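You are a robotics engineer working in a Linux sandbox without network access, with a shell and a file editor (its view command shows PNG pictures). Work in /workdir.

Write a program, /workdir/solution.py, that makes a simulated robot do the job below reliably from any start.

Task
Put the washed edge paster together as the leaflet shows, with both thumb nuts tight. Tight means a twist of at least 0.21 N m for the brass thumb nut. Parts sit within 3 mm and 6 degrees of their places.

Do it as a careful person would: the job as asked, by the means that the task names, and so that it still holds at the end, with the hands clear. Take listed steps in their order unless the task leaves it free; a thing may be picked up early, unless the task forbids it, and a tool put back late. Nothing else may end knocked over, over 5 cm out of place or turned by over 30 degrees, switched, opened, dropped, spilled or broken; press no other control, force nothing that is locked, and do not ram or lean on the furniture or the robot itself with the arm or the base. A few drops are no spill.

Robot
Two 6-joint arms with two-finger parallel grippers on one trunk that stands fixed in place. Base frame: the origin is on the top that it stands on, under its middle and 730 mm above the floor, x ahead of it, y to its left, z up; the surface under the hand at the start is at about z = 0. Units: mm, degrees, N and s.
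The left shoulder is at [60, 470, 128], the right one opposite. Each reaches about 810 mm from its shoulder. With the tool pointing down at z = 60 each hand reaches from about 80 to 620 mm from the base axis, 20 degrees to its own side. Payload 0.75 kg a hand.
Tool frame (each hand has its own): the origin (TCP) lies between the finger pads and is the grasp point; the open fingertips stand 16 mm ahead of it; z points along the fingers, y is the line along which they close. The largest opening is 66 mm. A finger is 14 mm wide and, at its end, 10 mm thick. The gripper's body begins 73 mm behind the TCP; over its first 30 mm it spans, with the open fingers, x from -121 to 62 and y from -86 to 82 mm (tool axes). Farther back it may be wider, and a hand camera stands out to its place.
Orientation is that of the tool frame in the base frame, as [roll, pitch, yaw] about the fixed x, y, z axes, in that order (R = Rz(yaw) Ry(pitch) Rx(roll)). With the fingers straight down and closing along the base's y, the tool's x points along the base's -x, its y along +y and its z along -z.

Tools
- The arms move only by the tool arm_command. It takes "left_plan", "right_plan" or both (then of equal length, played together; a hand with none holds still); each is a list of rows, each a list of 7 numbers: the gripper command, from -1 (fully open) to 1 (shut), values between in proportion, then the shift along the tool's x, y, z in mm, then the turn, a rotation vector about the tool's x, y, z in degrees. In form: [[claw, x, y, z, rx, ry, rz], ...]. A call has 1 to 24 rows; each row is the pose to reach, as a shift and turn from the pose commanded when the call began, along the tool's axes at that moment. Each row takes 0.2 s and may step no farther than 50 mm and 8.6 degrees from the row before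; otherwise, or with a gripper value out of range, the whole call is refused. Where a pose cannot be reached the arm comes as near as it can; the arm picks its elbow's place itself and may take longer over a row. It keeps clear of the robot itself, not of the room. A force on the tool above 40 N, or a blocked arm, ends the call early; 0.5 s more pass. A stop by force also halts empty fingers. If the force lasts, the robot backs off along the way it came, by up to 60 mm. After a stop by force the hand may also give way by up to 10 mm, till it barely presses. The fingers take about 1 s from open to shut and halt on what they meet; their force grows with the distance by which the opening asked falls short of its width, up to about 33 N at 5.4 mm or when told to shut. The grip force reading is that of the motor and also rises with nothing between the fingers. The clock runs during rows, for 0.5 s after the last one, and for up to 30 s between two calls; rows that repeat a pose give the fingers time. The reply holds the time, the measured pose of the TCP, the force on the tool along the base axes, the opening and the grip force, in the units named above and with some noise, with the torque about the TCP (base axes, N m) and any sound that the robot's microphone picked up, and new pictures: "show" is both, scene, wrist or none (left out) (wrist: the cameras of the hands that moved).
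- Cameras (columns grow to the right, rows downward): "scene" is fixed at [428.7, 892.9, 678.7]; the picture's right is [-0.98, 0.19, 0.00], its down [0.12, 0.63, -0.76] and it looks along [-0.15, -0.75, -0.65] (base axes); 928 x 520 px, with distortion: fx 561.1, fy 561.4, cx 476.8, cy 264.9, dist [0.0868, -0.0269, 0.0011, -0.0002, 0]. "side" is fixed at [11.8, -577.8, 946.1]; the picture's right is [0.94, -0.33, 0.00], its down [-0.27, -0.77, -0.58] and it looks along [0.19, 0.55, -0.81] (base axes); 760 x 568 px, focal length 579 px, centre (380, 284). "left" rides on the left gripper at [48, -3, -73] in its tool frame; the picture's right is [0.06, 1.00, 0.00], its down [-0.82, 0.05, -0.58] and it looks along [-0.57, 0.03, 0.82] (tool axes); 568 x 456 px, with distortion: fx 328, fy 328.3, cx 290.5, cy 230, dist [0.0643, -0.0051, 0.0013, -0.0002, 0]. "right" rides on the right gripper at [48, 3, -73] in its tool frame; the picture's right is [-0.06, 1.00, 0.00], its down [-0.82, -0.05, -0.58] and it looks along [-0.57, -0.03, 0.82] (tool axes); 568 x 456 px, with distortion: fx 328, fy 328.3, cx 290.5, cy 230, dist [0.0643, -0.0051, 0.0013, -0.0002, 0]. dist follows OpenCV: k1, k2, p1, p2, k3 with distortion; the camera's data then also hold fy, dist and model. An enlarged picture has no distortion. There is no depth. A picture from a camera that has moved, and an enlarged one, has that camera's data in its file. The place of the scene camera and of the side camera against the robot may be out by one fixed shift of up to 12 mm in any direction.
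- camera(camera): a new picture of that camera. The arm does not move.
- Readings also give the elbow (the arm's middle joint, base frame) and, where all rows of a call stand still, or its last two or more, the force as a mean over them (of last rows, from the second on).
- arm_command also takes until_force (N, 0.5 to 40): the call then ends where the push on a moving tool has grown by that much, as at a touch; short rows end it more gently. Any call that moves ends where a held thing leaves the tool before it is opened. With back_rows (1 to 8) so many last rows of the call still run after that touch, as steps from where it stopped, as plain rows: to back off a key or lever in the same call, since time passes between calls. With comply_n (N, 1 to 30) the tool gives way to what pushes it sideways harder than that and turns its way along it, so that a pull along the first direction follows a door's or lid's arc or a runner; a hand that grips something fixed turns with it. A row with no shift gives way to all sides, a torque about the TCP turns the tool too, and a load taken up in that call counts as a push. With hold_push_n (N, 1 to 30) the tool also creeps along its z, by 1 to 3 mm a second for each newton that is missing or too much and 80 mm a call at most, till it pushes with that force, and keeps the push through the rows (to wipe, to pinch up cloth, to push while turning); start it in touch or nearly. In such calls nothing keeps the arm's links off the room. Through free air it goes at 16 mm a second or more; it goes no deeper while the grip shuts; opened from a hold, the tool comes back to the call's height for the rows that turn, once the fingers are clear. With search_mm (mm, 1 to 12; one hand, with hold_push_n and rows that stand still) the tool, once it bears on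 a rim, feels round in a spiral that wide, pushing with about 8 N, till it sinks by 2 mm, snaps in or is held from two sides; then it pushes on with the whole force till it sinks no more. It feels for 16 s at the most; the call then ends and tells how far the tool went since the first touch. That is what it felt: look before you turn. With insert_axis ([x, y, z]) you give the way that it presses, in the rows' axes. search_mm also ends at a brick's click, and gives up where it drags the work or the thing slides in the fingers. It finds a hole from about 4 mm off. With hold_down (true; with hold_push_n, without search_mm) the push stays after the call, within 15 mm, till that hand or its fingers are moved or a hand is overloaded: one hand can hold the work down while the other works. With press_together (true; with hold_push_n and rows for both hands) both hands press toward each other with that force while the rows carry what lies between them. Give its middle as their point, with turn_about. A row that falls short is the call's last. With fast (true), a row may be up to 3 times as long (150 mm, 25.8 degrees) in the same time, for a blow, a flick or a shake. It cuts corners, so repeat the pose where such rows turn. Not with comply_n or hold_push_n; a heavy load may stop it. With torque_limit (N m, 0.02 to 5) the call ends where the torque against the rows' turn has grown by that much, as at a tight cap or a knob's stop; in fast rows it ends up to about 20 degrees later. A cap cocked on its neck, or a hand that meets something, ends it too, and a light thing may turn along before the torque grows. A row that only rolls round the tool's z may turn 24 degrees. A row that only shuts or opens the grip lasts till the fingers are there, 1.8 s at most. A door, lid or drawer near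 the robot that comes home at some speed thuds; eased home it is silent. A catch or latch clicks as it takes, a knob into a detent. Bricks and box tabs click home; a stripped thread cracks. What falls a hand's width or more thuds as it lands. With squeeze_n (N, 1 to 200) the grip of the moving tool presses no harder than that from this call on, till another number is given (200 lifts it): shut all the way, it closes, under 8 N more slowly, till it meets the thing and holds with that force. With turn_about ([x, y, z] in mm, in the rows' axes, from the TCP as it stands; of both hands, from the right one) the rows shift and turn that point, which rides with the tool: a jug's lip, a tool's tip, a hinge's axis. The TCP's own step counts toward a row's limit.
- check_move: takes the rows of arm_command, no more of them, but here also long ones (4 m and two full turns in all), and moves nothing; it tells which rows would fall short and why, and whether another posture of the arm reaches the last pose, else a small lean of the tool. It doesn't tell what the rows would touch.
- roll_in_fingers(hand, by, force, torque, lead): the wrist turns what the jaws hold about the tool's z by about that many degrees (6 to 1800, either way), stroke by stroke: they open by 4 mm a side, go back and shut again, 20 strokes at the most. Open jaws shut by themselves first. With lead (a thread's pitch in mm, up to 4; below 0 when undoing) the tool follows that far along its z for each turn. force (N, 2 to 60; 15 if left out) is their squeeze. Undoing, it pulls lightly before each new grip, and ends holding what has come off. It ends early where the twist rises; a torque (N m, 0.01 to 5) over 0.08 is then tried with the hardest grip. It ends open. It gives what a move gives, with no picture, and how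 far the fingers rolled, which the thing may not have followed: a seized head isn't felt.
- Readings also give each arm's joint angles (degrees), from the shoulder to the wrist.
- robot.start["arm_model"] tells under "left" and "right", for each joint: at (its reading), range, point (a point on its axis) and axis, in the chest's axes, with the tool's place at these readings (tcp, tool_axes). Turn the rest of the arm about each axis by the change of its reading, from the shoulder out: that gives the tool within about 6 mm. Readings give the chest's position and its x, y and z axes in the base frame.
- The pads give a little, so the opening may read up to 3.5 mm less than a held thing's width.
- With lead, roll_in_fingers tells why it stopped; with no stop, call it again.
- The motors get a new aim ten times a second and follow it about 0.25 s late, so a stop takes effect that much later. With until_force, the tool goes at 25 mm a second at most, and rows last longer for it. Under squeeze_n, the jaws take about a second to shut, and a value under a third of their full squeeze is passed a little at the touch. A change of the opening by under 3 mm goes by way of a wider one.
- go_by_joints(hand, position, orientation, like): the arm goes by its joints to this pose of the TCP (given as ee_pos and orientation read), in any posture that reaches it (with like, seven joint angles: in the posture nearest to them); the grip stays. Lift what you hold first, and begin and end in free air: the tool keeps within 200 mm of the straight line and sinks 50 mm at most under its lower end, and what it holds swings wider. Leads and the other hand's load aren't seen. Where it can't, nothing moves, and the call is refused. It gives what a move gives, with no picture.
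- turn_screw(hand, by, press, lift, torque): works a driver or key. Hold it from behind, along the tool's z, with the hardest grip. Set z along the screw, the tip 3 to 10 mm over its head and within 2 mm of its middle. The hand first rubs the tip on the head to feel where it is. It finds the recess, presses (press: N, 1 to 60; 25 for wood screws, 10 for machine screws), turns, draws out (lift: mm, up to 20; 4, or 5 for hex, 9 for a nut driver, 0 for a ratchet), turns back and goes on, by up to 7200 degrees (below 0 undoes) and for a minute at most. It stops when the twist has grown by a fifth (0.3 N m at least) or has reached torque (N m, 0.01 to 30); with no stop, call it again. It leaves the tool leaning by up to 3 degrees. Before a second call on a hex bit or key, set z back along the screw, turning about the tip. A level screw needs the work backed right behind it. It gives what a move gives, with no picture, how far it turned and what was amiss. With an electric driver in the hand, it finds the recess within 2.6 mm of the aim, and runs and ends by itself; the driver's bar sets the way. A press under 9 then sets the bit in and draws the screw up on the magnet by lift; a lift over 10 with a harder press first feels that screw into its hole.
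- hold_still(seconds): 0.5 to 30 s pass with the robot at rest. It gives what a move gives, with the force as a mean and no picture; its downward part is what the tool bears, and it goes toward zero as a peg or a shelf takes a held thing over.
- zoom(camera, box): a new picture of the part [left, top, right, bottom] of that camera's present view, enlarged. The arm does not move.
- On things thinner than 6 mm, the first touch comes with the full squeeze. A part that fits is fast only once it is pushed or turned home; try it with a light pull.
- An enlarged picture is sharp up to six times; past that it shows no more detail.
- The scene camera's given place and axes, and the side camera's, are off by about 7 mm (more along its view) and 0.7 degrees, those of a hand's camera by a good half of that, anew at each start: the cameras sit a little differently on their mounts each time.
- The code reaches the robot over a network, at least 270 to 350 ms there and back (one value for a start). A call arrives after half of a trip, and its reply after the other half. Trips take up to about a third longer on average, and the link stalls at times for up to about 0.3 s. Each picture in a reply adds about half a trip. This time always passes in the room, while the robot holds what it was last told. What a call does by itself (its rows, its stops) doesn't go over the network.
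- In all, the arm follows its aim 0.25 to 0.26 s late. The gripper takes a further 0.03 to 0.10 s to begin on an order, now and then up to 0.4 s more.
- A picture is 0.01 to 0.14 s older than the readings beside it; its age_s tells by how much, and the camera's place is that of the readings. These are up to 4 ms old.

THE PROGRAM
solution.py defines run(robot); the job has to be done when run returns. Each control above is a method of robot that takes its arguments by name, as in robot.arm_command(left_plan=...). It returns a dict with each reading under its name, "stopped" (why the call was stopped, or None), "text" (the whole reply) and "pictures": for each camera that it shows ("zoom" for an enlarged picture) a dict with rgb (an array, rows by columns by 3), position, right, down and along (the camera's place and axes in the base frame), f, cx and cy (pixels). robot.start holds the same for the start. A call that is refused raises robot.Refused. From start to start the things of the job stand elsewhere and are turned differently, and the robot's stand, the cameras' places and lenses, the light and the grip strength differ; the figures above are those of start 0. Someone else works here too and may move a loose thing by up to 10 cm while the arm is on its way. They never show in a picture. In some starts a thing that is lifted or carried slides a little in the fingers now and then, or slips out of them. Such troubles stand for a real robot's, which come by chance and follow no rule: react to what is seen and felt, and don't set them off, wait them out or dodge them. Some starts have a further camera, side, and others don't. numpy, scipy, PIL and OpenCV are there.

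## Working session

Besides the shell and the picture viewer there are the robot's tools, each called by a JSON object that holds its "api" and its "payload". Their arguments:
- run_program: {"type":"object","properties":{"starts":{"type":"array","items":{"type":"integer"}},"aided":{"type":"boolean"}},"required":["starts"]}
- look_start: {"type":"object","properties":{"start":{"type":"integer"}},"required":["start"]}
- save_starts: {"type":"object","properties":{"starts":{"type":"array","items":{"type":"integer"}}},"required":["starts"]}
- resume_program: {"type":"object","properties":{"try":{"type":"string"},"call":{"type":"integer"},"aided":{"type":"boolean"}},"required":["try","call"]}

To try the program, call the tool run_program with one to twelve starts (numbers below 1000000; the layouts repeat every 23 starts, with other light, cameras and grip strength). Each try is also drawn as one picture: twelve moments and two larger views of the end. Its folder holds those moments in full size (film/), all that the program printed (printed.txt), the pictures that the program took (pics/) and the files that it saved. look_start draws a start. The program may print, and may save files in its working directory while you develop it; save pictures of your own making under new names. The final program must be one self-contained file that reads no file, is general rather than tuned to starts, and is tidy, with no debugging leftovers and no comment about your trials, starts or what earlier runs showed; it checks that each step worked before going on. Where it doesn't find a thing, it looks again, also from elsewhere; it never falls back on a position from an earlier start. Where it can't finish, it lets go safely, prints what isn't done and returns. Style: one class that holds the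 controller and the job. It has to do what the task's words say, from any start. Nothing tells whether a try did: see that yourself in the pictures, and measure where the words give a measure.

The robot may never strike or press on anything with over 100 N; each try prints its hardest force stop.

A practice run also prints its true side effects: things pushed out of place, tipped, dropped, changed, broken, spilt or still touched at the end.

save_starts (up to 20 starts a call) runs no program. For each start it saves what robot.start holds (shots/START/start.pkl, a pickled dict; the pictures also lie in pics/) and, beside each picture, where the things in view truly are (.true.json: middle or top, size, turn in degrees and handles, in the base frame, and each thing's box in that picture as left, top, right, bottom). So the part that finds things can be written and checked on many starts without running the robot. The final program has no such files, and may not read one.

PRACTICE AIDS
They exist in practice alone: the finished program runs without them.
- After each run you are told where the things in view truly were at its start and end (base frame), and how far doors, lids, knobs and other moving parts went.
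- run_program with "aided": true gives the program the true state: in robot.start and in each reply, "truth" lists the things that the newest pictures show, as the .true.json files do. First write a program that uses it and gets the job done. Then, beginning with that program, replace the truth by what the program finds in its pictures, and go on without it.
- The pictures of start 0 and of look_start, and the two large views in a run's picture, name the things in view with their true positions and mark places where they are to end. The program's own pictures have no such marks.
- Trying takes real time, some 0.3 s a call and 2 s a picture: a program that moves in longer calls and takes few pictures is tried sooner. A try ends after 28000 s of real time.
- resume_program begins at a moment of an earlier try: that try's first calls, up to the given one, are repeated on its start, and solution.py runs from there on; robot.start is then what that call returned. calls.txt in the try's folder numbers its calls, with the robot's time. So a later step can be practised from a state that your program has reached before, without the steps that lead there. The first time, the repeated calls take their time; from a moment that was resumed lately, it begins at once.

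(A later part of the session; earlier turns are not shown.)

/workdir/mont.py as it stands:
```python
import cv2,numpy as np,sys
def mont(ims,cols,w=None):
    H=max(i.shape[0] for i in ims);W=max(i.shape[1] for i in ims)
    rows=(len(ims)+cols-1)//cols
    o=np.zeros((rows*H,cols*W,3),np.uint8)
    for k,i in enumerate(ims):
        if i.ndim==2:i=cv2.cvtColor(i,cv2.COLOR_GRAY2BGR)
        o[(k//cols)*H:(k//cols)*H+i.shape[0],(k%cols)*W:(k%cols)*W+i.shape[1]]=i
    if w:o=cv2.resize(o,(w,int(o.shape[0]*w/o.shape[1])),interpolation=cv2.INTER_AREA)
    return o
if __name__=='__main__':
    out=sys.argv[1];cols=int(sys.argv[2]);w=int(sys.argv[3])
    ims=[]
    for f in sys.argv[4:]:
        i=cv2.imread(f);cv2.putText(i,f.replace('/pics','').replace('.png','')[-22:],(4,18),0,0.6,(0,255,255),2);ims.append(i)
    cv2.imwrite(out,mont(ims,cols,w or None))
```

```bash
cd /workdir; ls runs | tail -12; cat t13.py | head -70; cat fv.py; cut -c1-130 runs/025_start47/log.txt | sed -n 28,175p
```

```text
024_start23
024_start25
024_start26
024_start27
024_start31
024_start33
024_start36
024_start37
025_start47
025_start48
025_start51
026_start47
exec(open('/workdir/dev.py').read())
NAMES={'trough':TROUGH,'brass bearing':BRASS_BEARING,'blue bearing':BLUE_BEARING,'steel':STEEL_ROLLER,'rubber':RUBBER_ROLLER,'keeper':KEEPER,'thumb':NUT,'feed':FEED_TABLE,'wiper':WIPER,'frame':FRAME,'cradle':CRADLE,'leaflet':LEAFLET}
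def thing_of(t):
    for n,k in NAMES.items():
        if n in t['name']:
            R=turn(Z,t['yaw'])
            if k is STEEL_ROLLER and t['centre'][2]<24:R=R@turn(Y,-3.2)
            if k is WIPER and t['centre'][2]<30:R=R@WIPER.rests[1]
            P=shift(*t['centre'])@R@shift(*-k.shape.middle)
            if k in(FRAME,CRADLE,LEAFLET):P[2,3]=0
            if k is WIPER:P[2,3]-=lowest_point(k.shape,P)
            return make_thing(k,P)
def truth_things(s):
    out=[]
    for f in glob.glob(f'/workdir/shots/{s}/pics/*.true.json'):
        for t in json.load(open(f))['things']:
            th=thing_of(t)
            if th and not any(o.kind is th.kind and np.linalg.norm(o.pose[:3,3]-th.pose[:3,3])<5 for o in out):out.append(th)
    return out
if __name__=='__main__':
  import io,contextlib
  for s in map(int,sys.argv[1:]):
    st=pickle.load(open(f'shots/{s}/start.pkl','rb'));job=EdgePasterJob(Record(start=st,Refused=KeyError));job.things=truth_things(s)
    if not job.known(LEAFLET):job.things.append(make_thing(LEAFLET,shift(620,0,0)@turn(Z,-90)))
    job.frame=job.known(FRAME)[0];line=[];t0=time.time()
    for kind,seats,entry in STEPS:
        seats=list(seats)
        for k in range(6):
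            c=[t for t in job.known(kind) if t.seat is None]
            if not c or not seats:break
            try:
                with contextlib.redirect_stdout(io.StringIO()): th,seat,m=job.plan_move(c,seats,entry)
            except RuntimeError: line.append(kind.name[:5]+' FAIL');break
            tilt=lambda P:int(np.degrees(np.arccos(min(1,-(P@kind.grasps[m.grasp])[2,2]))))
            line.append(kind.name[:3]+f' {"" if m.target.seat else "R"}{m.arm.hand[0]}{m.cost:.0f}/{tilt(m.take)}')
            th.pose=m.leave
            if m.target.seat:
                th.seat=seat;seats.remove(seat)
                if kind is NUT:
                    try:k=job.plan_strokes(th);line[-1]+=f'[{k.arm.hand[0]}{k.last-k.first} e{k.start[2]:.0f}]'
                    except RuntimeError:line[-1]+='[FAIL]'
    print(s,f'{time.time()-t0:.0f}s',', '.join(line),flush=True)
# python3 fv.py run cols crop n1 n2 ... : overlays of fits
exec(open('/workdir/harness.py').read())
run=glob.glob(f'/workdir/runs/{sys.argv[1]}*')[0];fs=[]
for n in sys.argv[4:]:
    d=load_fit(f'{run}/f/fit{int(n):03d}.pkl');c=int(sys.argv[3])
    im=show(d,d.pose,3 if c else 1.5,bool(c))
    if c:
        k=600/max(im.shape[:2]);im=cv2.resize(im,None,fx=k,fy=k,interpolation=cv2.INTER_AREA)
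    cv2.imwrite(f'/workdir/v/{n}.png',im);fs.append(f'v/{n}.png')
os.system(f'cd /workdir; python3 mont.py v/a.jpg {sys.argv[2]} {min(1800,int(sys.argv[2])*(500 if c else 750))} '+' '.join(fs))
  brass bearing: 0.64@[382. 365.   0.]
  trough: 0.90@[299. 237.  -0.] 0.47@[671. 692.   0.] 0.40@[ 183. -189.    1.]
  rubber roller: 0.78@[ 192. -176.   15.] 0.25@[429.  -5.  14.] 0.24@[  30. -589.    5.]
  keeper plate: 0.84@[429.  -8.   0.] 0.75@[ 204. -280.    1.] 0.64@[519. 694.   0.]
  keeper plate: 0.75@[ 204. -280.    1.] 0.64@[519. 694.   0.] 0.32@[536.  23.   0.]
  steel roller: 0.73@[ 397. -240.   36.] 0.32@[576. 784.  24.] 0.18@[368. 782.  18.]
== call 79 t=209.5 trough
trough: left hand, cost 0.4, to the frame
[15]  trough: 0.99 of 231 [-0.7 -0.2  0.8 -0.1  0.1  0. ]
  at the part [ 0.6  0.6  0.4 -0.2 -0.2  0.2]
  closed to 53.9 on 55
    z 22.7 miss [-0.5  0.8 -1.3  0.2  0.1  0.2]
[16][17]  held trough: 0.96 of 191 [-0.1  0.1  0.2  0.5 -0.1 -0.2] 53.9
[18][19]  held trough: 0.96 of 191 [ 0.3  0.   2.6 -0.  -0.5  0. ] 54.1
[20][21]  frame: 0.83 of 94 [-0.1 -0.1  0.  -0.   0.   0.2]
    z 46.0 miss [-1.3  2.4 -7.   0.6  0.4 -0.2]
    z 34.0 miss [ 0.2  0.2 -0.7  0.4  0.1  0.4]
[22][23]  held trough: 0.96 of 191 [-0.1 -0.1 -0.  -0.1 -0.1  0. ] 54.1
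[24][25]  frame: 0.85 of 400 [ 0.5  0.2  1.  -0.1  0.1 -0.3]
    z 29.0 miss [-0.  -0.6  0.2  0.1 -0.1 -0. ]
    ease 3.5 miss [ 0.2 -0.5  0.5 -0.  -0.1  0. ]
    z 16.0 miss [-0.9 -1.   0.2 -0.2  0.  -0.1]
    z 13.5 miss [-0.7 -1.   1.6 -0.2  0.  -0.3]
== call 103 t=259.3 trough
[26][27]  frame: 0.83 of 400 [-0.1  0.1  0.2 -0.   0.   0. ]
[28][29]  seated trough: 1.00 of 231 [-1.1  0.3  2.  -0.2 -0.1 -0.2]
== call 106 t=264.1 trough
== call 106 t=264.1 brass bearing
brass bearing: left hand, cost 0.5, to the frame
[30]  brass bearing: 0.80 of 400 [-0.4 -1.  -1.1  0.1  0.1  0.6]
  at the part [ 0.1  0.4 -0.9  0.3  0.1 -0.1]
  closed to 25.5 on 26
    z 21.0 miss [-2.   1.2 -2.5 -0.1  0.2  0.1]
[31][32]  held brass bearing: 0.78 of 400 [-1.1  0.1 -0.1  0.   0.3 -0.3] 25.5
[33][34]  held brass bearing: 0.79 of 400 [ 0.   0.  -0.1  0.1  0.  -0.1] 25.5
[35][36]  frame: 0.88 of 400 [ 0.   0.   0.3 -0.  -0.   0. ]
    z 117.3 miss [-0.1 -0.6 -1.5  0.   0.1 -0.2]
    z 105.3 miss [-0.2  0.   0.8  0.1  0.1  0. ]
[37][38]  held brass bearing: 0.69 of 400 [ 0.  -0.   0.  -0.   0.3  0.1] 25.5
[39][40]  frame: 0.79 of 368 [-0.1  0.3  0.3 -0.  -0.1 -0. ]
    z 99.4 miss [ 0.6 -0.2 -1.6  0.1  0.   0.1]
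    ease 3.5 miss [ 0.5  0.5 -0.9  0.2  0.1  0.1]
    ease 2.5 miss [ 0.   0.2 -0.3  0.1  0.4 -0.5]
    z 86.4 miss [ 0.1 -0.9  2.8 -0.4  0.2 -0.3]
    z 32.9 miss [-0.2 -1.8  3.9 -0.5  0.1 -0.2]
    z 28.9 miss [-0.2 -1.9  4.9 -0.6  0.1 -0.2]
== call 131 t=309.2 brass bearing
[41][42]  frame: 0.74 of 400 [-0.1 -0.3  0.1  0.   0.   0. ]
[43][44]  seated brass bearing: 0.73 of 358 [ 0.9 -0.1 -0.4  0.5  0.  -0.4]
== call 134 t=313.8 brass bearing
brass bearing: left hand, cost 1.0, to the frame
[45]  brass bearing: 0.82 of 400 [ 0.  -0.4 -1.1  0.1  0.1 -0. ]
  at the part [ 0.9 -0.4 -0.1 -0.2 -0.2  0.2]
  closed to 25.8 on 26
    z 21.2 miss [-1.6 -0.4 -4.5  0.1  0.5 -0. ]
[46][47]  held brass bearing: 0.81 of 400 [-0.3  0.2 -0.3  0.1  0.3 -0.2] 25.8
[48][49]  held brass bearing: 0.82 of 400 [ 0.2 -0.  -0.2  0.1  0.1 -0.1] 25.8
[50][51]  frame: 0.76 of 400 [-0.2 -0.3  0.2 -0.   0.  -0.2]
    z 117.2 miss [ 1.3 -0.1  5.9 -0.5 -0.3  0. ]
    z 105.2 miss [-1.2 -0.8  3.6 -0.4 -0.1 -0. ]
[52][53]  held brass bearing: 0.84 of 400 [ 0.   0.  -0.   0.  -0.1  0. ] 25.8
[54][55]  frame: 0.79 of 400 [ 0.2 -0.1  0.2 -0.   0.1 -0.1]
    z 99.3 miss [-0.5  0.8  0.  -0.1  0.1  0.2]
    ease 3.5 miss [-0.   0.5 -1.1  0.   0.2  0.1]
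    z 86.3 miss [ 0.4 -1.7  2.7 -0.5 -0.3 -0.3]
    z 32.8 miss [-0.3 -2.   1.3 -0.1 -0.4 -0.2]
== call 156 t=355.1 brass bearing
[56][57]  frame: 0.78 of 400 [-0.1  0.   0.1 -0.   0.   0. ]
[58][59]  seated brass bearing: 0.61 of 400 [-0.3  0.1 -1.1 -0.8 -0.2  0.1]
== call 159 t=359.6 brass bearing
== call 159 t=359.6 steel roller
steel roller: right hand, cost 0.8, to the frame
[60]  steel roller: 0.63 of 400 [ 1.1  0.4  0.1  0.  -0.6 -0.3]
  at the part [ 0.  -0.1  0.9 -0.  -0.1 -0.1]
  closed to 35.6 on 36
    z 57.9 miss [-2.2 -1.5 -5.4 -0.4  0.8 -0.1]
[61][62]  held steel roller: 0.54 of 400 [-0.8 -0.1  0.3  0.  -0.7  0. ] 35.6
[63][64]  held steel roller: 0.58 of 400 [ 0.3 -0.   2.   0.   2.3  0.2] 35.6
[65][66]  frame: 0.87 of 334 [-0.1  0.5  0.2  0.   0.   0.1]
    z 88.2 miss [-0.1  0.9 -2.3 -0.1  0.   0.4]
    z 76.2 miss [-0.1  0.1  1.1 -0.  -0.  -0.1]
[67][68]  held steel roller: 0.75 of 400 [-0.2 -0.   0.3 -0.  -0.2 -0.1] 35.6
[69][70]  frame: 0.76 of 400 [-0.1  0.2  0.7 -0.1  0.1  0.1]
    z 70.7 miss [ 0.8 -1.6 -2.6 -0.2 -0.2 -0. ]
    ease 3.5 miss [-0.5 -1.3 -0.3 -0.1  0.1 -0.1]
    ease 2.5 miss [-0.3  0.2  0.2  0.3  0.1 -0.1]
    z 57.7 miss [ 0.2  1.5  2.7  0.6 -0.  -0.2]
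    z 50.7 miss [0.7 0.5 2.9 0.5 0.  0. ]
== call 184 t=410.5 steel roller
[71][72]  frame: 0.75 of 400 [ 0.1  0.   0.   0.   0.1 -0. ]
[73][74]  seated steel roller: 0.88 of 400 [-1.4 -0.   1.3  0.3  0.9  0. ]
== call 187 t=414.2 steel roller
== call 187 t=414.2 blue bearing
blue bearing: left hand, cost 0.4, to the frame
[75]  blue bearing: 0.82 of 400 [ 0.1  1.  -0.8 -0.  -0.   0. ]
  at the part [-0.4 -0.7  0.3  0.2  0.1 -0. ]
  closed to 25.3 on 26
    z 21.6 miss [-0.8  0.6 -1.1  0.1  0.2  0. ]
[76][77]  held blue bearing: 0.75 of 400 [-1.5  0.2 -0.2  0.2 -0.3 -0.1] 25.3
[78][79]  held blue bearing: 0.79 of 400 [ 0.1 -0.  -0.1 -0.   0.5 -0.1] 25.3
[80][81]  frame: 0.81 of 400 [ 0.4 -0.6 -0.1  0.   0.  -0.1]
    z 116.9 miss [  0.5   0.  -10.4   0.5   0.4  -0.2]
    z 104.9 miss [ 0.3  0.7 -3.2  0.7  0.5  0.3]
[82][83]  held blue bearing: 0.80 of 400 [-0.1  0.   0.  -0.1 -0.3 -0. ] 25.3
[84][85]  frame: 0.84 of 348 [ 0.1  0.4  0.3 -0.  -0.   0. ]
    z 99.2 miss [-0.3  0.   0.1 -0.1 -0.1  0.2]
    ease 3.5 miss [-0.3 -0.  -0.2 -0.  -0.3 -0.3]
    z 86.2 miss [-0.7 -1.7  3.1 -0.4 -0.4 -0.4]
    z 82.2 miss [-0.  -1.7  4.1 -0.4 -0.3 -0.3]
    z 56.7 miss [-0.5 -1.4  3.9 -0.5 -0.4 -0.4]
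    z 52.7 miss [-0.2 -1.6  5.6 -0.6 -0.5 -0.3]
== call 213 t=462.5 blue bearing
[86][87]  frame: 0.77 of 400 [-0.3 -0.4  0.  -0.  -0.  -0. ]
[88][89]  seated blue bearing: 0.78 of 400 [-0.1 -0.1 -0.1 -0.7 -0.4 -0.1]
== call 216 t=466.8 blue bearing
blue bearing: left hand, cost 2.4, to the frame
[90]  blue bearing: 0.84 of 400 [ 1.3 -0.5 -0.7  0.2  0.   0.6]
  at the part [ 0.1 -0.5 -0.4 -0.1 -0.1 -0.5]
  closed to 25.3 on 26
    z 21.6 miss [-0.4 -0.1 -1.  -0.3  0.1 -0.2]
[91][92]  held blue bearing: 0.89 of 400 [-2.2  0.2 -0.2  0.1  0.2 -0.1] 25.3
[93][94]  held blue bearing: 0.87 of 400 [ 0.2 -0.   0.  -0.1  0.1 -0.1] 25.3
[95][96]  frame: 0.78 of 400 [-0.2  0.2  0.   0.   0.   0.2]
    z 117.0 miss [-0.  -0.1 -0.1 -0.  -0.1 -0.1]
    z 105.0 miss [ 0.3 -0.4  0.4 -0.1 -0.1  0. ]
[97][98]  held blue bearing: 0.81 of 400 [ 0.2 -0.1 -0.3 -0.3  0.1  0. ] 25.3
[99][100]  frame: 0.77 of 400 [-0.   0.2  0.1 -0.   0.   0. ]
    z 99.1 miss [-0.9  0.8 -0.7  0.3 -0.   0. ]
    ease 3.5 miss [-0.7 -0.  -0.5 -0.2  0.3 -0. ]
    ease 2.5 miss [-0.1  0.7 -1.4  0.1  0.2  0.2]
    ease 2.0 miss [ 0.4  0.3 -1.7  0.   0.2  0.3]
    z 86.1 miss [ 0.4 -1.   3.6 -0.4  0.1  0.3]
    z 82.1 miss [-0.2 -1.1  3.3 -0.4  0.   0. ]
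    z 56.6 miss [-0.4 -1.7  3.9 -0.4 -0.2 -0.5]
    z 52.6 miss [-0.3 -1.8  6.1 -0.5 -0.2 -0.5]
== call 242 t=509.1 blue bearing
[101][102]  frame: 0.79 of 400 [ 0.2 -0.2  0.   0.   0.  -0. ]
[103][104]  seated blue bearing: 0.83 of 400 [ 0.5  0.5  0.5  1.2 -0.1 -0. ]
== call 245 t=513.2 blue bearing
== call 245 t=513.2 rubber roller
rubber roller: right hand, cost 0.5, to the frame
[105]  rubber roller: 0.82 of 400 [-0.1 -0.1  1.4 -0.   0.3 -0. ]
  at the part [ 0.9 -0.1  0.1  0.1  0.2 -0.3]
  closed to 29.4 on 30
    z 38.4 miss [ 0.1 -0.8 -3.1 -0.3 -0.1  0.3]
[106][107]  held rubber roller: 0.88 of 362 [-0.8 -0.1  1.1 -0.   0.1  0.2] 29.4
[108][109]  held rubber roller: 0.87 of 362 [-0.1 -0.   0.   0.  -0.1 -0. ] 29.4
[110][111]  frame: 0.88 of 400 [-0.4  0.2  0.3 -0.   0.  -0. ]
```

```bash
cd /workdir; cut -c1-130 runs/025_start47/log.txt | sed -n 176,420p | grep -v "held \|frame: 0" | head -190
```

```text
    z 122.3 miss [-1.2  1.7 -7.7 -0.5  0.4 -0.1]
    z 110.3 miss [-0.9 -0.4 -4.6 -0.5  0.2 -0. ]
    z 104.3 miss [ 0.1  0.1  0.6  0.2 -0.1  0. ]
    ease 3.5 miss [ 0.2  0.6  2.3  0.4 -0.1  0. ]
    ease 2.5 miss [ 0.4 -0.1  1.3  0.  -0.1  0. ]
    z 91.3 miss [-0.  -0.6  1.2 -0.1 -0.   0.1]
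    z 84.3 miss [-0.1 -1.3  2.2 -0.1  0.   0. ]
== call 270 t=561.0 rubber roller
[118][119]  seated rubber roller: 0.86 of 391 [ 1.3 -0.6  0.5 -0.3  0.4  0.2]
== call 273 t=563.9 rubber roller
== call 273 t=563.9 keeper plate
keeper plate: right hand, cost 1.2, to the frame
[120]  keeper plate: 0.89 of 364 [ 0.7 -0.2 -0.4  0.4  0.   0.4]
  at the part [ 0.6  1.1 -0.4 -0.1  0.4 -0.2]
  closed to 21.0 on 22
    z 22.2 miss [ 0.9  0.9  1.3  0.  -0.3  0.2]
    z 130.9 miss [ 1.   0.1  2.1  0.1  0.1 -0.2]
    z 125.2 miss [-1.2 -0.  -1.7 -0.1  0.1  0.4]
    ease 3.5 miss [-0.4  0.4  0.9 -0.  -0.1 -0.1]
    z 112.2 miss [-0.8  0.3  1.5 -0.  -0.  -0.1]
    z 91.7 miss [-0.9  0.1  1.6  0.1  0.  -0. ]
== call 293 t=599.9 keeper plate
[129][130]  seated keeper plate: 0.86 of 364 [ 0.6 -0.8  0.4 -1.8 -0.5  0.4]
== call 296 t=602.9 keeper plate
keeper plate: right hand, cost 2.3, to the frame
[131]  keeper plate: 0.99 of 366 [ 0.2  0.   0.4 -0.1 -0.   0.2]
  at the part [ 1.   1.2  0.8 -0.3  0.2  0.1]
  closed to 20.9 on 22
    z 22.8 miss [-2.5  1.  -4.3 -0.2  0.5  0.4]
    z 131.4 miss [-0.9 -0.5 -0.5 -0.1 -0.2  0.1]
    z 125.2 miss [-0.4  0.2  1.5 -0.1 -0.3  0.3]
    ease 3.5 miss [-0.8  0.8  3.3  0.2 -0.   0.1]
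    ease 2.5 miss [ 0.5 -0.7 -1.   0.   0.1 -0.2]
    ease 2.0 miss [ 0.5 -0.8 -0.4  0.   0.1 -0.2]
    z 112.2 miss [-0.4  0.8  2.7  0.3  0.1 -0.2]
    z 91.7 miss [-0.5  0.7  1.3 -0.  -0.1  0.1]
== call 318 t=639.5 keeper plate
[140][141]  seated keeper plate: 0.95 of 329 [-0.1 -1.3  1.1 -0.7 -0.1  0.2]
== call 321 t=643.0 keeper plate
== call 321 t=643.0 thumb nut
thumb nut: right hand, cost 0.2, to the frame
[142]  thumb nut: 0.78 of 318 [-0.6 -0.3 -1.3 -0.2  0.   0.1]
  at the part [ 0.5 -0.1  1.4 -0.   0.3  0.1]
  closed to 26.6 on 27.5
    z 21.2 miss [-0.2 -0.6 -1.5 -0.4  0.  -0.2]
    z 131.1 miss [ 0.6  0.4  1.3  0.1 -0.2  0.2]
    z 125.1 miss [ 0.3  0.2  0.1  0.3  0.1 -0.2]
    ease 3.5 miss [ 0.8 -1.8 -1.9 -0.6 -0.  -0.1]
    ease 2.5 miss [-0.8 -0.  -1.9 -0.4  0.2  0.2]
    ease 2.0 miss [-0.9  1.6 -1.2  0.   0.2 -0.2]
    z 112.1 miss [-0.1  2.3  5.6  0.5 -0.2 -0. ]
    z 108.1 miss [-0.1  2.4  9.6  0.8 -0.3 -0. ]
    circled 2.5 [ 0.1  4.2 11.5  1.7 -0.2 -0.3]
    circled 4.5 [ 0.2  4.4 12.6  1.7 -0.2  0. ]
    z 141.1 miss [-0.1 -0.3 -0.9 -0.  -0.1  0.1]
    z 131.1 miss [-0.5  0.5  2.7  0.2  0.  -0.3]
    z 124.8 miss [-0.9 -0.1 -1.4  0.1  0.1  0.1]
    ease 3.5 miss [-0.1 -0.4 -0.1  0.   0.   0.1]
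    z 111.8 miss [ 0.9 -0.1 -0.7 -0.2  0.2  0.1]
    z 110.3 miss [ 0.9 -0.1  0.8 -0.2  0.2  0.1]
== call 353 t=703.1 thumb nut
[155][156]  seated thumb nut: 0.74 of 318 [ 0.8 -0.2 -0.7 -0.1 -2.5  0.3]
== call 356 t=705.6 thumb nut
    at the nut [ 0.7  0.9 21.7]
    at the nut [ 0.5 -1.4  5.3]
    at the nut [-0.3  0.8  4.2]
    at the nut [-0.1  0.   0.3]
    at the nut [-0.1  0.   0.3]
    wrist 160 twist 0.06 foot 112.2
    at the nut [0.1 0.4 0.1]
    at the nut [0.1 0.4 0.1]
    wrist 159 twist 0.03 foot 110.9
    at the nut [0.3 0.7 0.9]
    at the nut [0.3 0.7 0.9]
    wrist 159 twist 0.06 foot 109.5
    at the nut [-0.1  1.6  1.5]
    at the nut [-0.4  0.8  1. ]
    wrist 159 twist 0.04 foot 108.2
    at the nut [ 0.2 -1.1  0.2]
    at the nut [-0.4 -0.4  0.3]
    wrist 32 twist 0.06 foot 106.9
    wrist 160 twist 0.03 foot 106.9
    at the nut [-0.1 -0.1  1.1]
    at the nut [-0.1 -0.1  1.1]
    wrist 32 twist 0.03 foot 105.5
    wrist 159 twist 0.02 foot 105.5
    at the nut [-0.1  0.5  1.1]
    at the nut [-0.1  0.5  1.1]
    wrist 32 twist 0.05 foot 105.0
   SAID 401 stopped in row 10 (right hand): the torque grew by the amount asked; the commanded pose is now the measured one
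     stopped in row 10 (right hand): the torque grew by the amount asked; the commanded pose is now the measured one
    wrist 97 twist -0.22 foot 105.0
    twists [0.16 0.16 0.14 0.08 0.06 0.21 0.24 0.31 0.29]
[161][162]  seated thumb nut: 0.70 of 318 [ 0.  -0.1 -1.3  0.2 -0.2 -0. ]
== call 417 t=834.2 thumb nut
thumb nut: right hand, cost 0.5, to the frame
[163]  thumb nut: 0.88 of 325 [-0.5  0.1 -0.4  0.3 -0.1  0.3]
  at the part [-0.4 -0.2  1.3  0.1 -0.2  0.1]
  closed to 27.2 on 27.5
    z 21.5 miss [-1.  -0.1 -1.2 -0.2  0.  -0.4]
    z 131.1 miss [-0.3 -0.3  0.8  0.1  0.2  0.1]
    z 125.6 miss [-0.9  0.1 -0.5 -0.1  0.   0.2]
    ease 3.5 miss [-0.1 -0.7 -1.  -0.4 -0.4 -0.3]
    ease 2.5 miss [-0.2  0.3 -1.7 -0.2 -0.4  0.1]
    z 112.6 miss [-0.2  1.2  0.5  0.3  0.2  0.2]
    z 111.1 miss [-0.1  1.5  0.5  0.4  0.1  0.3]
== call 440 t=871.5 thumb nut
[172][173]  seated thumb nut: 0.82 of 325 [-0.4  1.3 -1.   1.9  0.6  0.2]
== call 443 t=874.4 thumb nut
    at the nut [ 0.6  1.6 17.2]
    at the nut [-0.3 -0.2  7.8]
    at the nut [-0.7  0.3  1.5]
    at the nut [-0.4  0.1  2.5]
    at the nut [ 0.1 -0.6 -0.4]
    wrist 159 twist 0.06 foot 112.4
    at the nut [ 0.2 -0.   1.1]
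    at the nut [ 0.2 -0.   1.1]
    wrist 159 twist 0.05 foot 111.0
    at the nut [0.2 0.5 2.7]
    at the nut [-0.3 -0.4 -0.4]
    wrist 159 twist 0.01 foot 109.7
    at the nut [ 0.1 -0.6 -1.5]
    at the nut [-0.7  0.2  0.9]
    wrist 160 twist 0.03 foot 108.4
    at the nut [ 0.1 -0.5  2.4]
    at the nut [0.8 0.1 0.8]
    wrist 32 twist 0.01 foot 107.0
    wrist 160 twist 0.07 foot 107.0
    at the nut [ 0.5 -0.1  1. ]
    at the nut [ 0.5 -0.1  1. ]
    wrist 31 twist 0.03 foot 105.7
    wrist 159 twist 0.06 foot 105.7
    at the nut [0.3 1.3 1.8]
    at the nut [-0.9 -0.7 -2. ]
    wrist 31 twist 0.05 foot 105.0
   SAID 491 stopped in row 11 (right hand): the torque grew by the amount asked; the commanded pose is now the measured one
     stopped in row 11 (right hand): the torque grew by the amount asked; the commanded pose is now the measured one
    wrist 102 twist -0.22 foot 105.0
    twists [0.17 0.22 0.2  0.17 0.1  0.04 0.06 0.16 0.29 0.32 0.34]
[178][179]  seated thumb nut: 0.75 of 318 [ 0.4  0.  -0.9  0.1  0.1  0. ]
== call 508 t=1005.2 thumb nut
== call 508 t=1005.2 feed table
feed table: left hand, cost 0.1, to the frame
[180]  feed table: 0.84 of 400 [-0.2 -0.4  1.   0.1  0.  -0.3]
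  at the part [-1.1 -0.2  0.4 -0.3  0.1 -0.4]
  closed to 7.6 on 8
    z 22.3 miss [-1.   0.7 -1.8  0.5  0.1 -0.1]
    z 50.3 miss [ 0.1  0.  -0.6 -0.1  0.  -0.1]
    z 38.3 miss [ 0.2 -0.2  0.2 -0.1  0.  -0.1]
    z 32.3 miss [ 0.4 -1.2  0.9 -0.1  0.  -0. ]
    ease 3.5 miss [-0.1  0.  -0.8  0.1  0.   0. ]
    z 19.3 miss [-1.2 -0.6 -1.4 -0.  -0.1  0. ]
    z 12.8 miss [-1.2 -0.9  2.  -0.1 -0.1  0. ]
== call 533 t=1053.0 feed table
[193][194]  seated feed table: 0.86 of 400 [ 0.3 -0.7  1.1  0.2 -0.1  0.2]
== call 536 t=1057.3 feed table
== call 536 t=1057.3 wiper
wiper: left hand, cost 1.2, to the frame
[195]  wiper: 0.95 of 391 [ 1.3  0.5  0.1  0.1  0.  -0. ]
  at the part [ 0.1  1.1 -0.7  0.  -0.1  0. ]
  closed to 9.2 on 10
    z 21.8 miss [-0.1  0.1 -1.2  0.3  0.2 -0.1]
    z 49.7 miss [-0.6 -0.4 -0.5  0.  -0.1  0.1]
    z 37.7 miss [ 0.1 -1.8  4.9 -0.4 -0.1  0.2]
    z 32.0 miss [-0.3  1.2 -4.8  0.1  0.1 -0.2]
    ease 3.5 miss [ 0.3 -0.7 -0.4 -0.   0.2 -0. ]
    ease 2.5 miss [-0.1  1.  -1.4  0.2  0.3  0.3]
    ease 2.0 miss [-0.1  1.  -1.   0.   0.2  0.1]
    z 19.0 miss [-0.2 -2.   6.7 -0.3 -0.5  0.3]
    z 15.0 miss [-0.9 -2.8  9.8 -0.6 -0.6  0.2]
    circled 2.5 [-0.2 -3.3 11.5 -1.1 -0.8 -0.5]
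    circled 4.5 [-0.6 -2.7 12.  -1.1 -0.8 -0.8]
    z 48.0 miss [-0.2 -0.1  0.2 -0.1 -0.3  0. ]
    z 38.0 miss [-1.7  0.4 -1.5  0.2  0.5  0. ]
    z 31.5 miss [ 1.1  0.2  1.1  0.2 -0.4 -0.1]
    ease 3.5 miss [-0.4 -0.4 -0.4  0.   0.1 -0.1]
    z 18.5 miss [-0.1 -2.4  6.1 -0.5 -0.  -0.1]
    z 14.5 miss [-0.1 -2.6 10.1 -0.7 -0.1 -0.2]
    circled 2.5 [ 0.2 -2.9 11.7 -1.2 -0.2 -0.4]
    circled 4.5 [ 0.2 -3.3 12.4 -1.4 -0.3 -1. ]
    z 47.5 miss [-0.3  0.5 -3.3  0.   0.1 -0.2]
    z 37.5 miss [ 0.2 -1.4  3.4 -0.3 -0.   0.1]
    z 31.7 miss [ 0.4  0.4  1.4  0.2 -0.3 -0.1]
    ease 3.5 miss [-0.1 -1.1 -0.3 -0.2  0.1  0. ]
    ease 2.5 miss [-0.4  0.3 -2.   0.2  0.2  0. ]
    z 18.7 miss [-1.8 -1.2  4.9 -0.3 -0.1  0.2]
    z 14.7 miss [-3.2 -1.7  7.4 -0.3 -0.1  0. ]
    circled 2.5 [-4.9 -2.3  7.2 -0.3 -0.1 -0.3]
    z 12.2 miss [-4.9 -2.3  7.7 -0.3 -0.1 -0.3]
    z 8.2 miss [-4.9 -2.6 11.2 -0.7 -0.3 -0.3]
```

```bash
cd /workdir; grep -l "search_mm" -r --include=*.py --include=*.txt . | head -20; grep -h "search_mm" runs/*/calls.txt | cut -c1-260 | head; ls runs/026_start47; cat solution.py | head -40
```

```text
./runs/013_start1/solution.py
calls.txt
f
film
film.png
log.txt
pics
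printed.txt
replies.txt
solution.py
exec(open('/workdir/harness.py').read())
np.set_printoptions(precision=2,suppress=True,linewidth=200,floatmode='fixed',sign=' ')
def body(job):
    arm=job.arms[0];job.park(job.arms[1]);job.anchor(arm)
    q0=np.array([-62,24,48,0,105,0.])
    def step(d,variant):
        A=tool_pose(arm.drawn_shoulder,arm.aim);new=arm.aim+d;s=to_step(inv(A)@tool_pose(arm.drawn_shoulder,new))
        row=[-1.0]+s.tolist();rows=[row]
        if variant=='hold':rows=[row]*4
        if variant=='twist':
            t=to_step(inv(A)@tool_pose(arm.drawn_shoulder,new+[0,0,0,0,0,2]));rows=[[-1.0]+t.tolist(),row]
        if variant=='gbj':
            T=tool_pose(arm.drawn_shoulder,new);r=job.robot.go_by_joints(hand='left',position=T[:3,3].tolist(),orientation=Rotation.from_matrix(T[:3,:3]).as_euler('xyz',degrees=True).tolist())
        else: r=job.robot.arm_command(left_plan=rows,show='none')
        job.note(r);arm.aim=new
        return (arm.aim-arm.reading+gravity_sag(arm.reading))[:5]
    for name,d in (('shoulder',[0,.3,0,0,0,0]),('both',[0,.2,.7,0,-.9,0]),('wrist',[0,0,0,.15,.15,0])):
      for variant in ('plain','hold','twist','gbj'):
        if name=='wrist' and variant=='hold':continue
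        job.follow(arm,between(arm.reading,q0-[0,4,-0,0,-0,0]-np.array([0,0,4,0,-8,0])));job.follow(arm,between(arm.reading,q0))
        E=np.array([step(np.array(d),variant) for k in range(12)])
        print(name,variant)
        for j in ((1,2,4) if name!='wrist' else (1,2,3,4)):print('  ',j,E[:,j])
def run(robot): drive(robot,body=body)
```

```bash
cd /workdir; grep -n -B6 -A8 "search_mm" runs/013_start1/solution.py | cut -c1-200; cut -c1-260 runs/013_start1/printed.txt | head -50; cat runs/026_start47/log.txt | cut -c1-120
```

```text
11-        job.travel(arm,lean_into_reach(arm,above(entry+22)@inv(thing.in_hand)));save_state(job,'over')
12-        for d in ((2,0),(0,2),(-2,-2),(0,0)):
13-            job.bring_load(arm,above(entry+9,d));shot=job.look(arm);job.refit_load(shot,arm);job.refit_frame(shot)
14-            job.bring_load(arm,above(entry+5,d));job.bring_load(arm,above(entry+2,d))
15-            t0=job.robot.last['t']
16-            down=-tool_at(arm,arm.reading)[2,:3]
17:            r=job.note(job.robot.arm_command(**{arm.hand+'_plan':[[arm.claw]+[0]*6]*2},hold_push_n=8,search_mm=4,insert_axis=down.tolist(),show='none'));job.resume(arm)
18-            print(d,round(r['t']-t0,1),said(r),r[arm.hand+'_wrist_force'],(inv(above(seat[2]))@tool_at(arm,arm.reading)@thing.in_hand)[:3,3])
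19-            if d!=(0,0):
20-                job.glide(arm,raised(tool_at(arm,arm.reading),28),6.)
21-        job.let_go(arm);thing.pose,thing.seat=above(seat[2]),seat;job.check_seated(arm,thing)
feed table left True 0.06332434054997974
[1]  feed table: 0.85 of 400 [ 0.3 -0.2  1.4  0.1  0.  -0.4]
  at the part [-1.2 -0.3  1.  -0.2 -0.1  0.1]
  closed to 7.5 on 8
[2]  held feed table: 0.81 of 400 [ 0.4  0.1 -0.2 -0.   0.1 -0.1] 7.5
== call 128 over
    z 34.7 miss [ 0.6  0.8 -0.9 -0.1 -0.2 -0.2]
[3]  held feed table: 0.88 of 400 [-0.   0.1 -0.3  0.1  0.2 -0.1] 7.5
[4]  frame: 0.76 of 209 [ 0.5  0.2  0.1 -0.1 -0.2 -0.3]
    z 31.1 miss [ 0.1  0.4  0.3 -0.   0.   0.3]
    z 28.1 miss [-0.  -0.3 -0.1  0.2  0.2 -0.1]
(2, 0) 18.4 the left tool went since the first touch: [0.5, 0.6, -0.3] [-7.4, 7.9, 10.8] [-0.42 -0.4   1.56]
    z 35.1 miss [-0.7  0.7 -2.7  0.3  0.2 -0.1]
[5]  held feed table: 0.87 of 400 [-0.   0.  -0.3  0.1  0.9 -0.5] 7.5
[6]  frame: 0.77 of 224 [-0.2 -0.8  0.3 -0.2  0.   0.4]
    z 31.4 miss [ 0.1 -0.7 -0.6  0.3  0.2  0.1]
    z 28.4 miss [-0.1  0.4 -0.3 -0.   0.1  0.1]
(0, 2) 6.7 the left tool went since the first touch: [0.0, 0.7, -10.3] stopped in row 2 (left hand): it sank and bears again, or is held from two sides; the commanded pose is now the measured one [-1.3, 2.6, 0.6] [-0.84  2.    1.4 ]
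    z 35.4 miss [-0.4 -0.1  4.6 -0.3 -0.5 -0. ]
[7]  held feed table: 0.88 of 400 [-0.1  0.  -0.1  0.2  1.9  0.3] 7.5
[8]  frame: 0.76 of 199 [-0.1  0.5  0.2 -0.1  0.  -0. ]
    z 31.3 miss [ 0.6 -0.2 -1.4  0.2  0.1 -0.1]
    z 28.3 miss [-0.2  1.5 -1.3  0.2  0.1 -0.1]
(-2, -2) 18.6 the left tool went since the first touch: [0.0, -4.1, -0.3] [0.6, -3.7, 10.3] [-0.85  3.87  1.49]
    z 35.3 miss [ 0.5  0.1 -0.5 -0.2  0.   0.1]
[9]  held feed table: 0.86 of 400 [-0.3 -0.  -0.5 -0.1  3.7 -0. ] 7.5
[10]  frame: 0.70 of 184 [ 0.  -0.4 -0.1 -0.1 -0.  -0. ]
    z 30.9 miss [ 2.5 -0.   1.4  0.2 -0.2  0.2]
    z 27.9 miss [-0.4  0.2  1.   0.1  0.1 -0.2]
(0, 0) 18.6 the left tool went since the first touch: [0.1, -3.3, -0.2] [2.1, -4.6, 7.2] [-0.31  4.68  1.75]
[11]  frame: 0.70 of 400 [ 0.1  0.  -0.3 -0.1 -0.1 -0. ]
[12]  seated feed table: 0.86 of 400 [-0.2 -0.8  2.3  0.2  0.1  0.1]
wiper left True 0.11059688114232116
[13]  wiper: 0.89 of 323 [ 0.2  0.4 -0.7 -0.2  0.  -0.3]
  at the part [0.5 0.2 0.1 0.3 0.  0.2]
  closed to 9.1 on 10
[14]  held wiper: 0.84 of 169 [ 1.2  0.2 -0.3 -0.6  0.3 -0.4] 9.1
== call 166 over
    z 34.7 miss [ 1.6 -1.1  4.6 -0.4  0.  -0.2]
[15]  held wiper: 0.76 of 171 [-0.5 -0.   0.1 -0.1  0.6  0.1] 9.1
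[16]  frame: 0.95 of 49 [ 0.3 -0.4 -0.3 -0.1 -0.  -0.1]
    z 30.7 miss [-1.7 -1.4 -0.4 -0.  -0.1  0.2]
    z 27.7 miss [ 0.9  1.4 -1.4  0.3  0.1 -0.2]
(2, 0) 17.9 the left tool went since the first touch: [5.2, 0.4, -9.7] stopped in row 2 (left hand): it sank and bears again, or is held from two sides; the commanded pose is now the measured one [0.4, -1.8, 2.1] [-4.26  1.41  2.2 ]
    z 34.7 miss [ 0.9 -0.8  3.6 -0.6  0.1  0.3]
[17]  held wiper: 0.83 of 145 [ 0.8 -0.  -0.1  0.3 -3.2  0.2] 9.1
[18]  frame: 0.89 of 55 [ 0.   0.4 -0.8 -0.3 -0.  -0.1]
    z 30.0 miss [-0.8 -1.   3.2  0.   0.2 -0.4]
    z 27.0 miss [ 0.7 -0.1 -0.6  0.2 -0.5  0.1]
(0, 2) 18.4 the left tool went since the first touch: [-0.3, 5.6, -0.6] [-4.1, 2.5, 8.3] [-2.57 -0.52  1.05]
shoulder plain
   1 [ 0.98  0.93  0.60  0.88  0.87  0.84  0.73  0.83  0.92  1.19  0.79  1.07]
   2 [ 0.29  0.28  0.01  0.02 -0.02 -0.01  0.10  0.11  0.07 -0.21 -0.18 -0.19]
   4 [-0.01 -0.05 -0.11 -0.08  0.09  0.06 -0.02 -0.10  0.06  0.19 -0.12  0.07]
shoulder hold
   1 [ 0.53  0.72  0.99  0.79  1.08  1.05  0.47  0.69  0.85  0.41  0.71  0.97]
   2 [ 0.58  0.47  0.13  0.10 -0.19 -0.21  0.24  0.31  0.12  0.34  0.31  0.20]
   4 [-0.23 -0.14 -0.01 -0.04  0.17  0.17 -0.38 -0.32  0.11 -0.41 -0.13  0.08]
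shoulder twist
   1 [ 0.94  0.66  0.86  0.95  0.87  0.81  0.69  0.50  0.53  0.81  1.00  0.49]
   2 [ 0.08  0.10  0.11 -0.07 -0.03 -0.01  0.21  0.41  0.44  0.39  0.39  0.38]
   4 [ 0.08 -0.01 -0.10 -0.07 -0.14 -0.04 -0.31 -0.52 -0.40 -0.24 -0.23 -0.53]
shoulder gbj
   1 [ 0.96  0.65  0.79  0.62  0.89  0.95  0.95  0.94  0.90  0.90  0.92  0.93]
   2 [-0.14 -0.05  0.06  0.06  0.08  0.05  0.05  0.06  0.06  0.07  0.08  0.08]
   4 [ 0.26 -0.04 -0.19 -0.11 -0.07 -0.03 -0.03 -0.01 -0.04 -0.03 -0.03 -0.04]
both plain
   1 [ 1.34  1.22  0.96  1.15  1.02  1.16  1.10  1.07  1.13  1.08  1.09  1.09]
   2 [-0.42 -0.15  0.12 -0.13  0.07 -0.11 -0.03 -0.04 -0.02  0.08  0.09  0.00]
   4 [ 0.24  0.13  0.07  0.13  0.05  0.15  0.01  0.12  0.06  0.04  0.04  0.15]
both hold
   1 [ 0.53  0.61  0.78  0.79  0.68  0.85  0.77  0.53  0.56  0.54  0.61  0.70]
   2 [ 0.77  0.89  0.61  0.38  0.63  0.41  0.42  0.69  0.77  0.91  0.62  0.71]
   4 [-0.55 -0.62 -0.54 -0.41 -0.41 -0.31 -0.32 -0.42 -0.46 -0.51 -0.44 -0.43]
both twist
   1 [ 0.89  0.68  0.64  0.76  0.65  0.85  0.76  0.76  0.78  0.85  0.80  0.81]
   2 [-0.03  0.50  0.17  0.17  0.14  0.06 -0.11  0.20 -0.19  0.35  0.08  0.02]
   4 [-0.03 -0.35 -0.05 -0.16 -0.18 -0.06  0.27 -0.13  0.28 -0.28  0.09  0.07]
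both gbj
   1 [ 1.06  0.93  0.90  1.00  0.91  1.09  0.93  1.03  0.85  1.04  1.04  1.04]
   2 [-0.08  0.28  0.35  0.09  0.35  0.09  0.37  0.20  0.47  0.09  0.15  0.08]
   4 [-0.02 -0.10 -0.10 -0.07 -0.21 -0.06 -0.10 -0.07 -0.21  0.02 -0.02  0.00]
wrist plain
   1 [ 0.85  0.75  0.72  0.70  0.46  0.34  0.36  0.36  0.34  0.34  0.34  0.35]
   2 [ 0.44  0.42 -0.04 -0.06  0.16  0.39  0.36 -0.14 -0.07 -0.05 -0.04 -0.04]
   3 [ 0.03  0.11  0.25  0.20  0.25  0.20  0.15  0.20  0.14  0.10  0.15  0.30]
   4 [-0.20 -0.06  0.14  0.09 -0.18 -0.09  0.03  0.27  0.10  0.07  0.03  0.17]
wrist twist
   1 [ 0.80  0.77  0.77  0.75  0.77  0.74  0.73  0.55  0.55  0.55  0.39  0.38]
   2 [ 0.36  0.35  0.29  0.05 -0.02 -0.01 -0.03  0.08  0.04  0.05  0.29  0.27]
   3 [-0.20 -0.06 -0.01  0.04  0.09  0.13  0.18  0.13 -0.11 -0.05 -0.00 -0.07]
   4 [-0.21 -0.06  0.13  0.26  0.43  0.51  0.28 -0.21 -0.00  0.16 -0.27 -0.04]
wrist gbj
   1 [ 0.65  0.63  0.61  0.65  0.62  0.53  0.51  0.51  0.51  0.51  0.49  0.55]
   2 [ 0.24  0.25  0.23  0.18 -0.08  0.03  0.06  0.05  0.04  0.03  0.06 -0.05]
   3 [ 0.08  0.22  0.37 -0.07  0.07  0.22  0.18  0.32  0.28  0.43  0.38 -0.08]
   4 [ 0.01  0.08  0.23  0.20  0.35 -0.14  0.05  0.19  0.34  0.08  0.20  0.37]
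```

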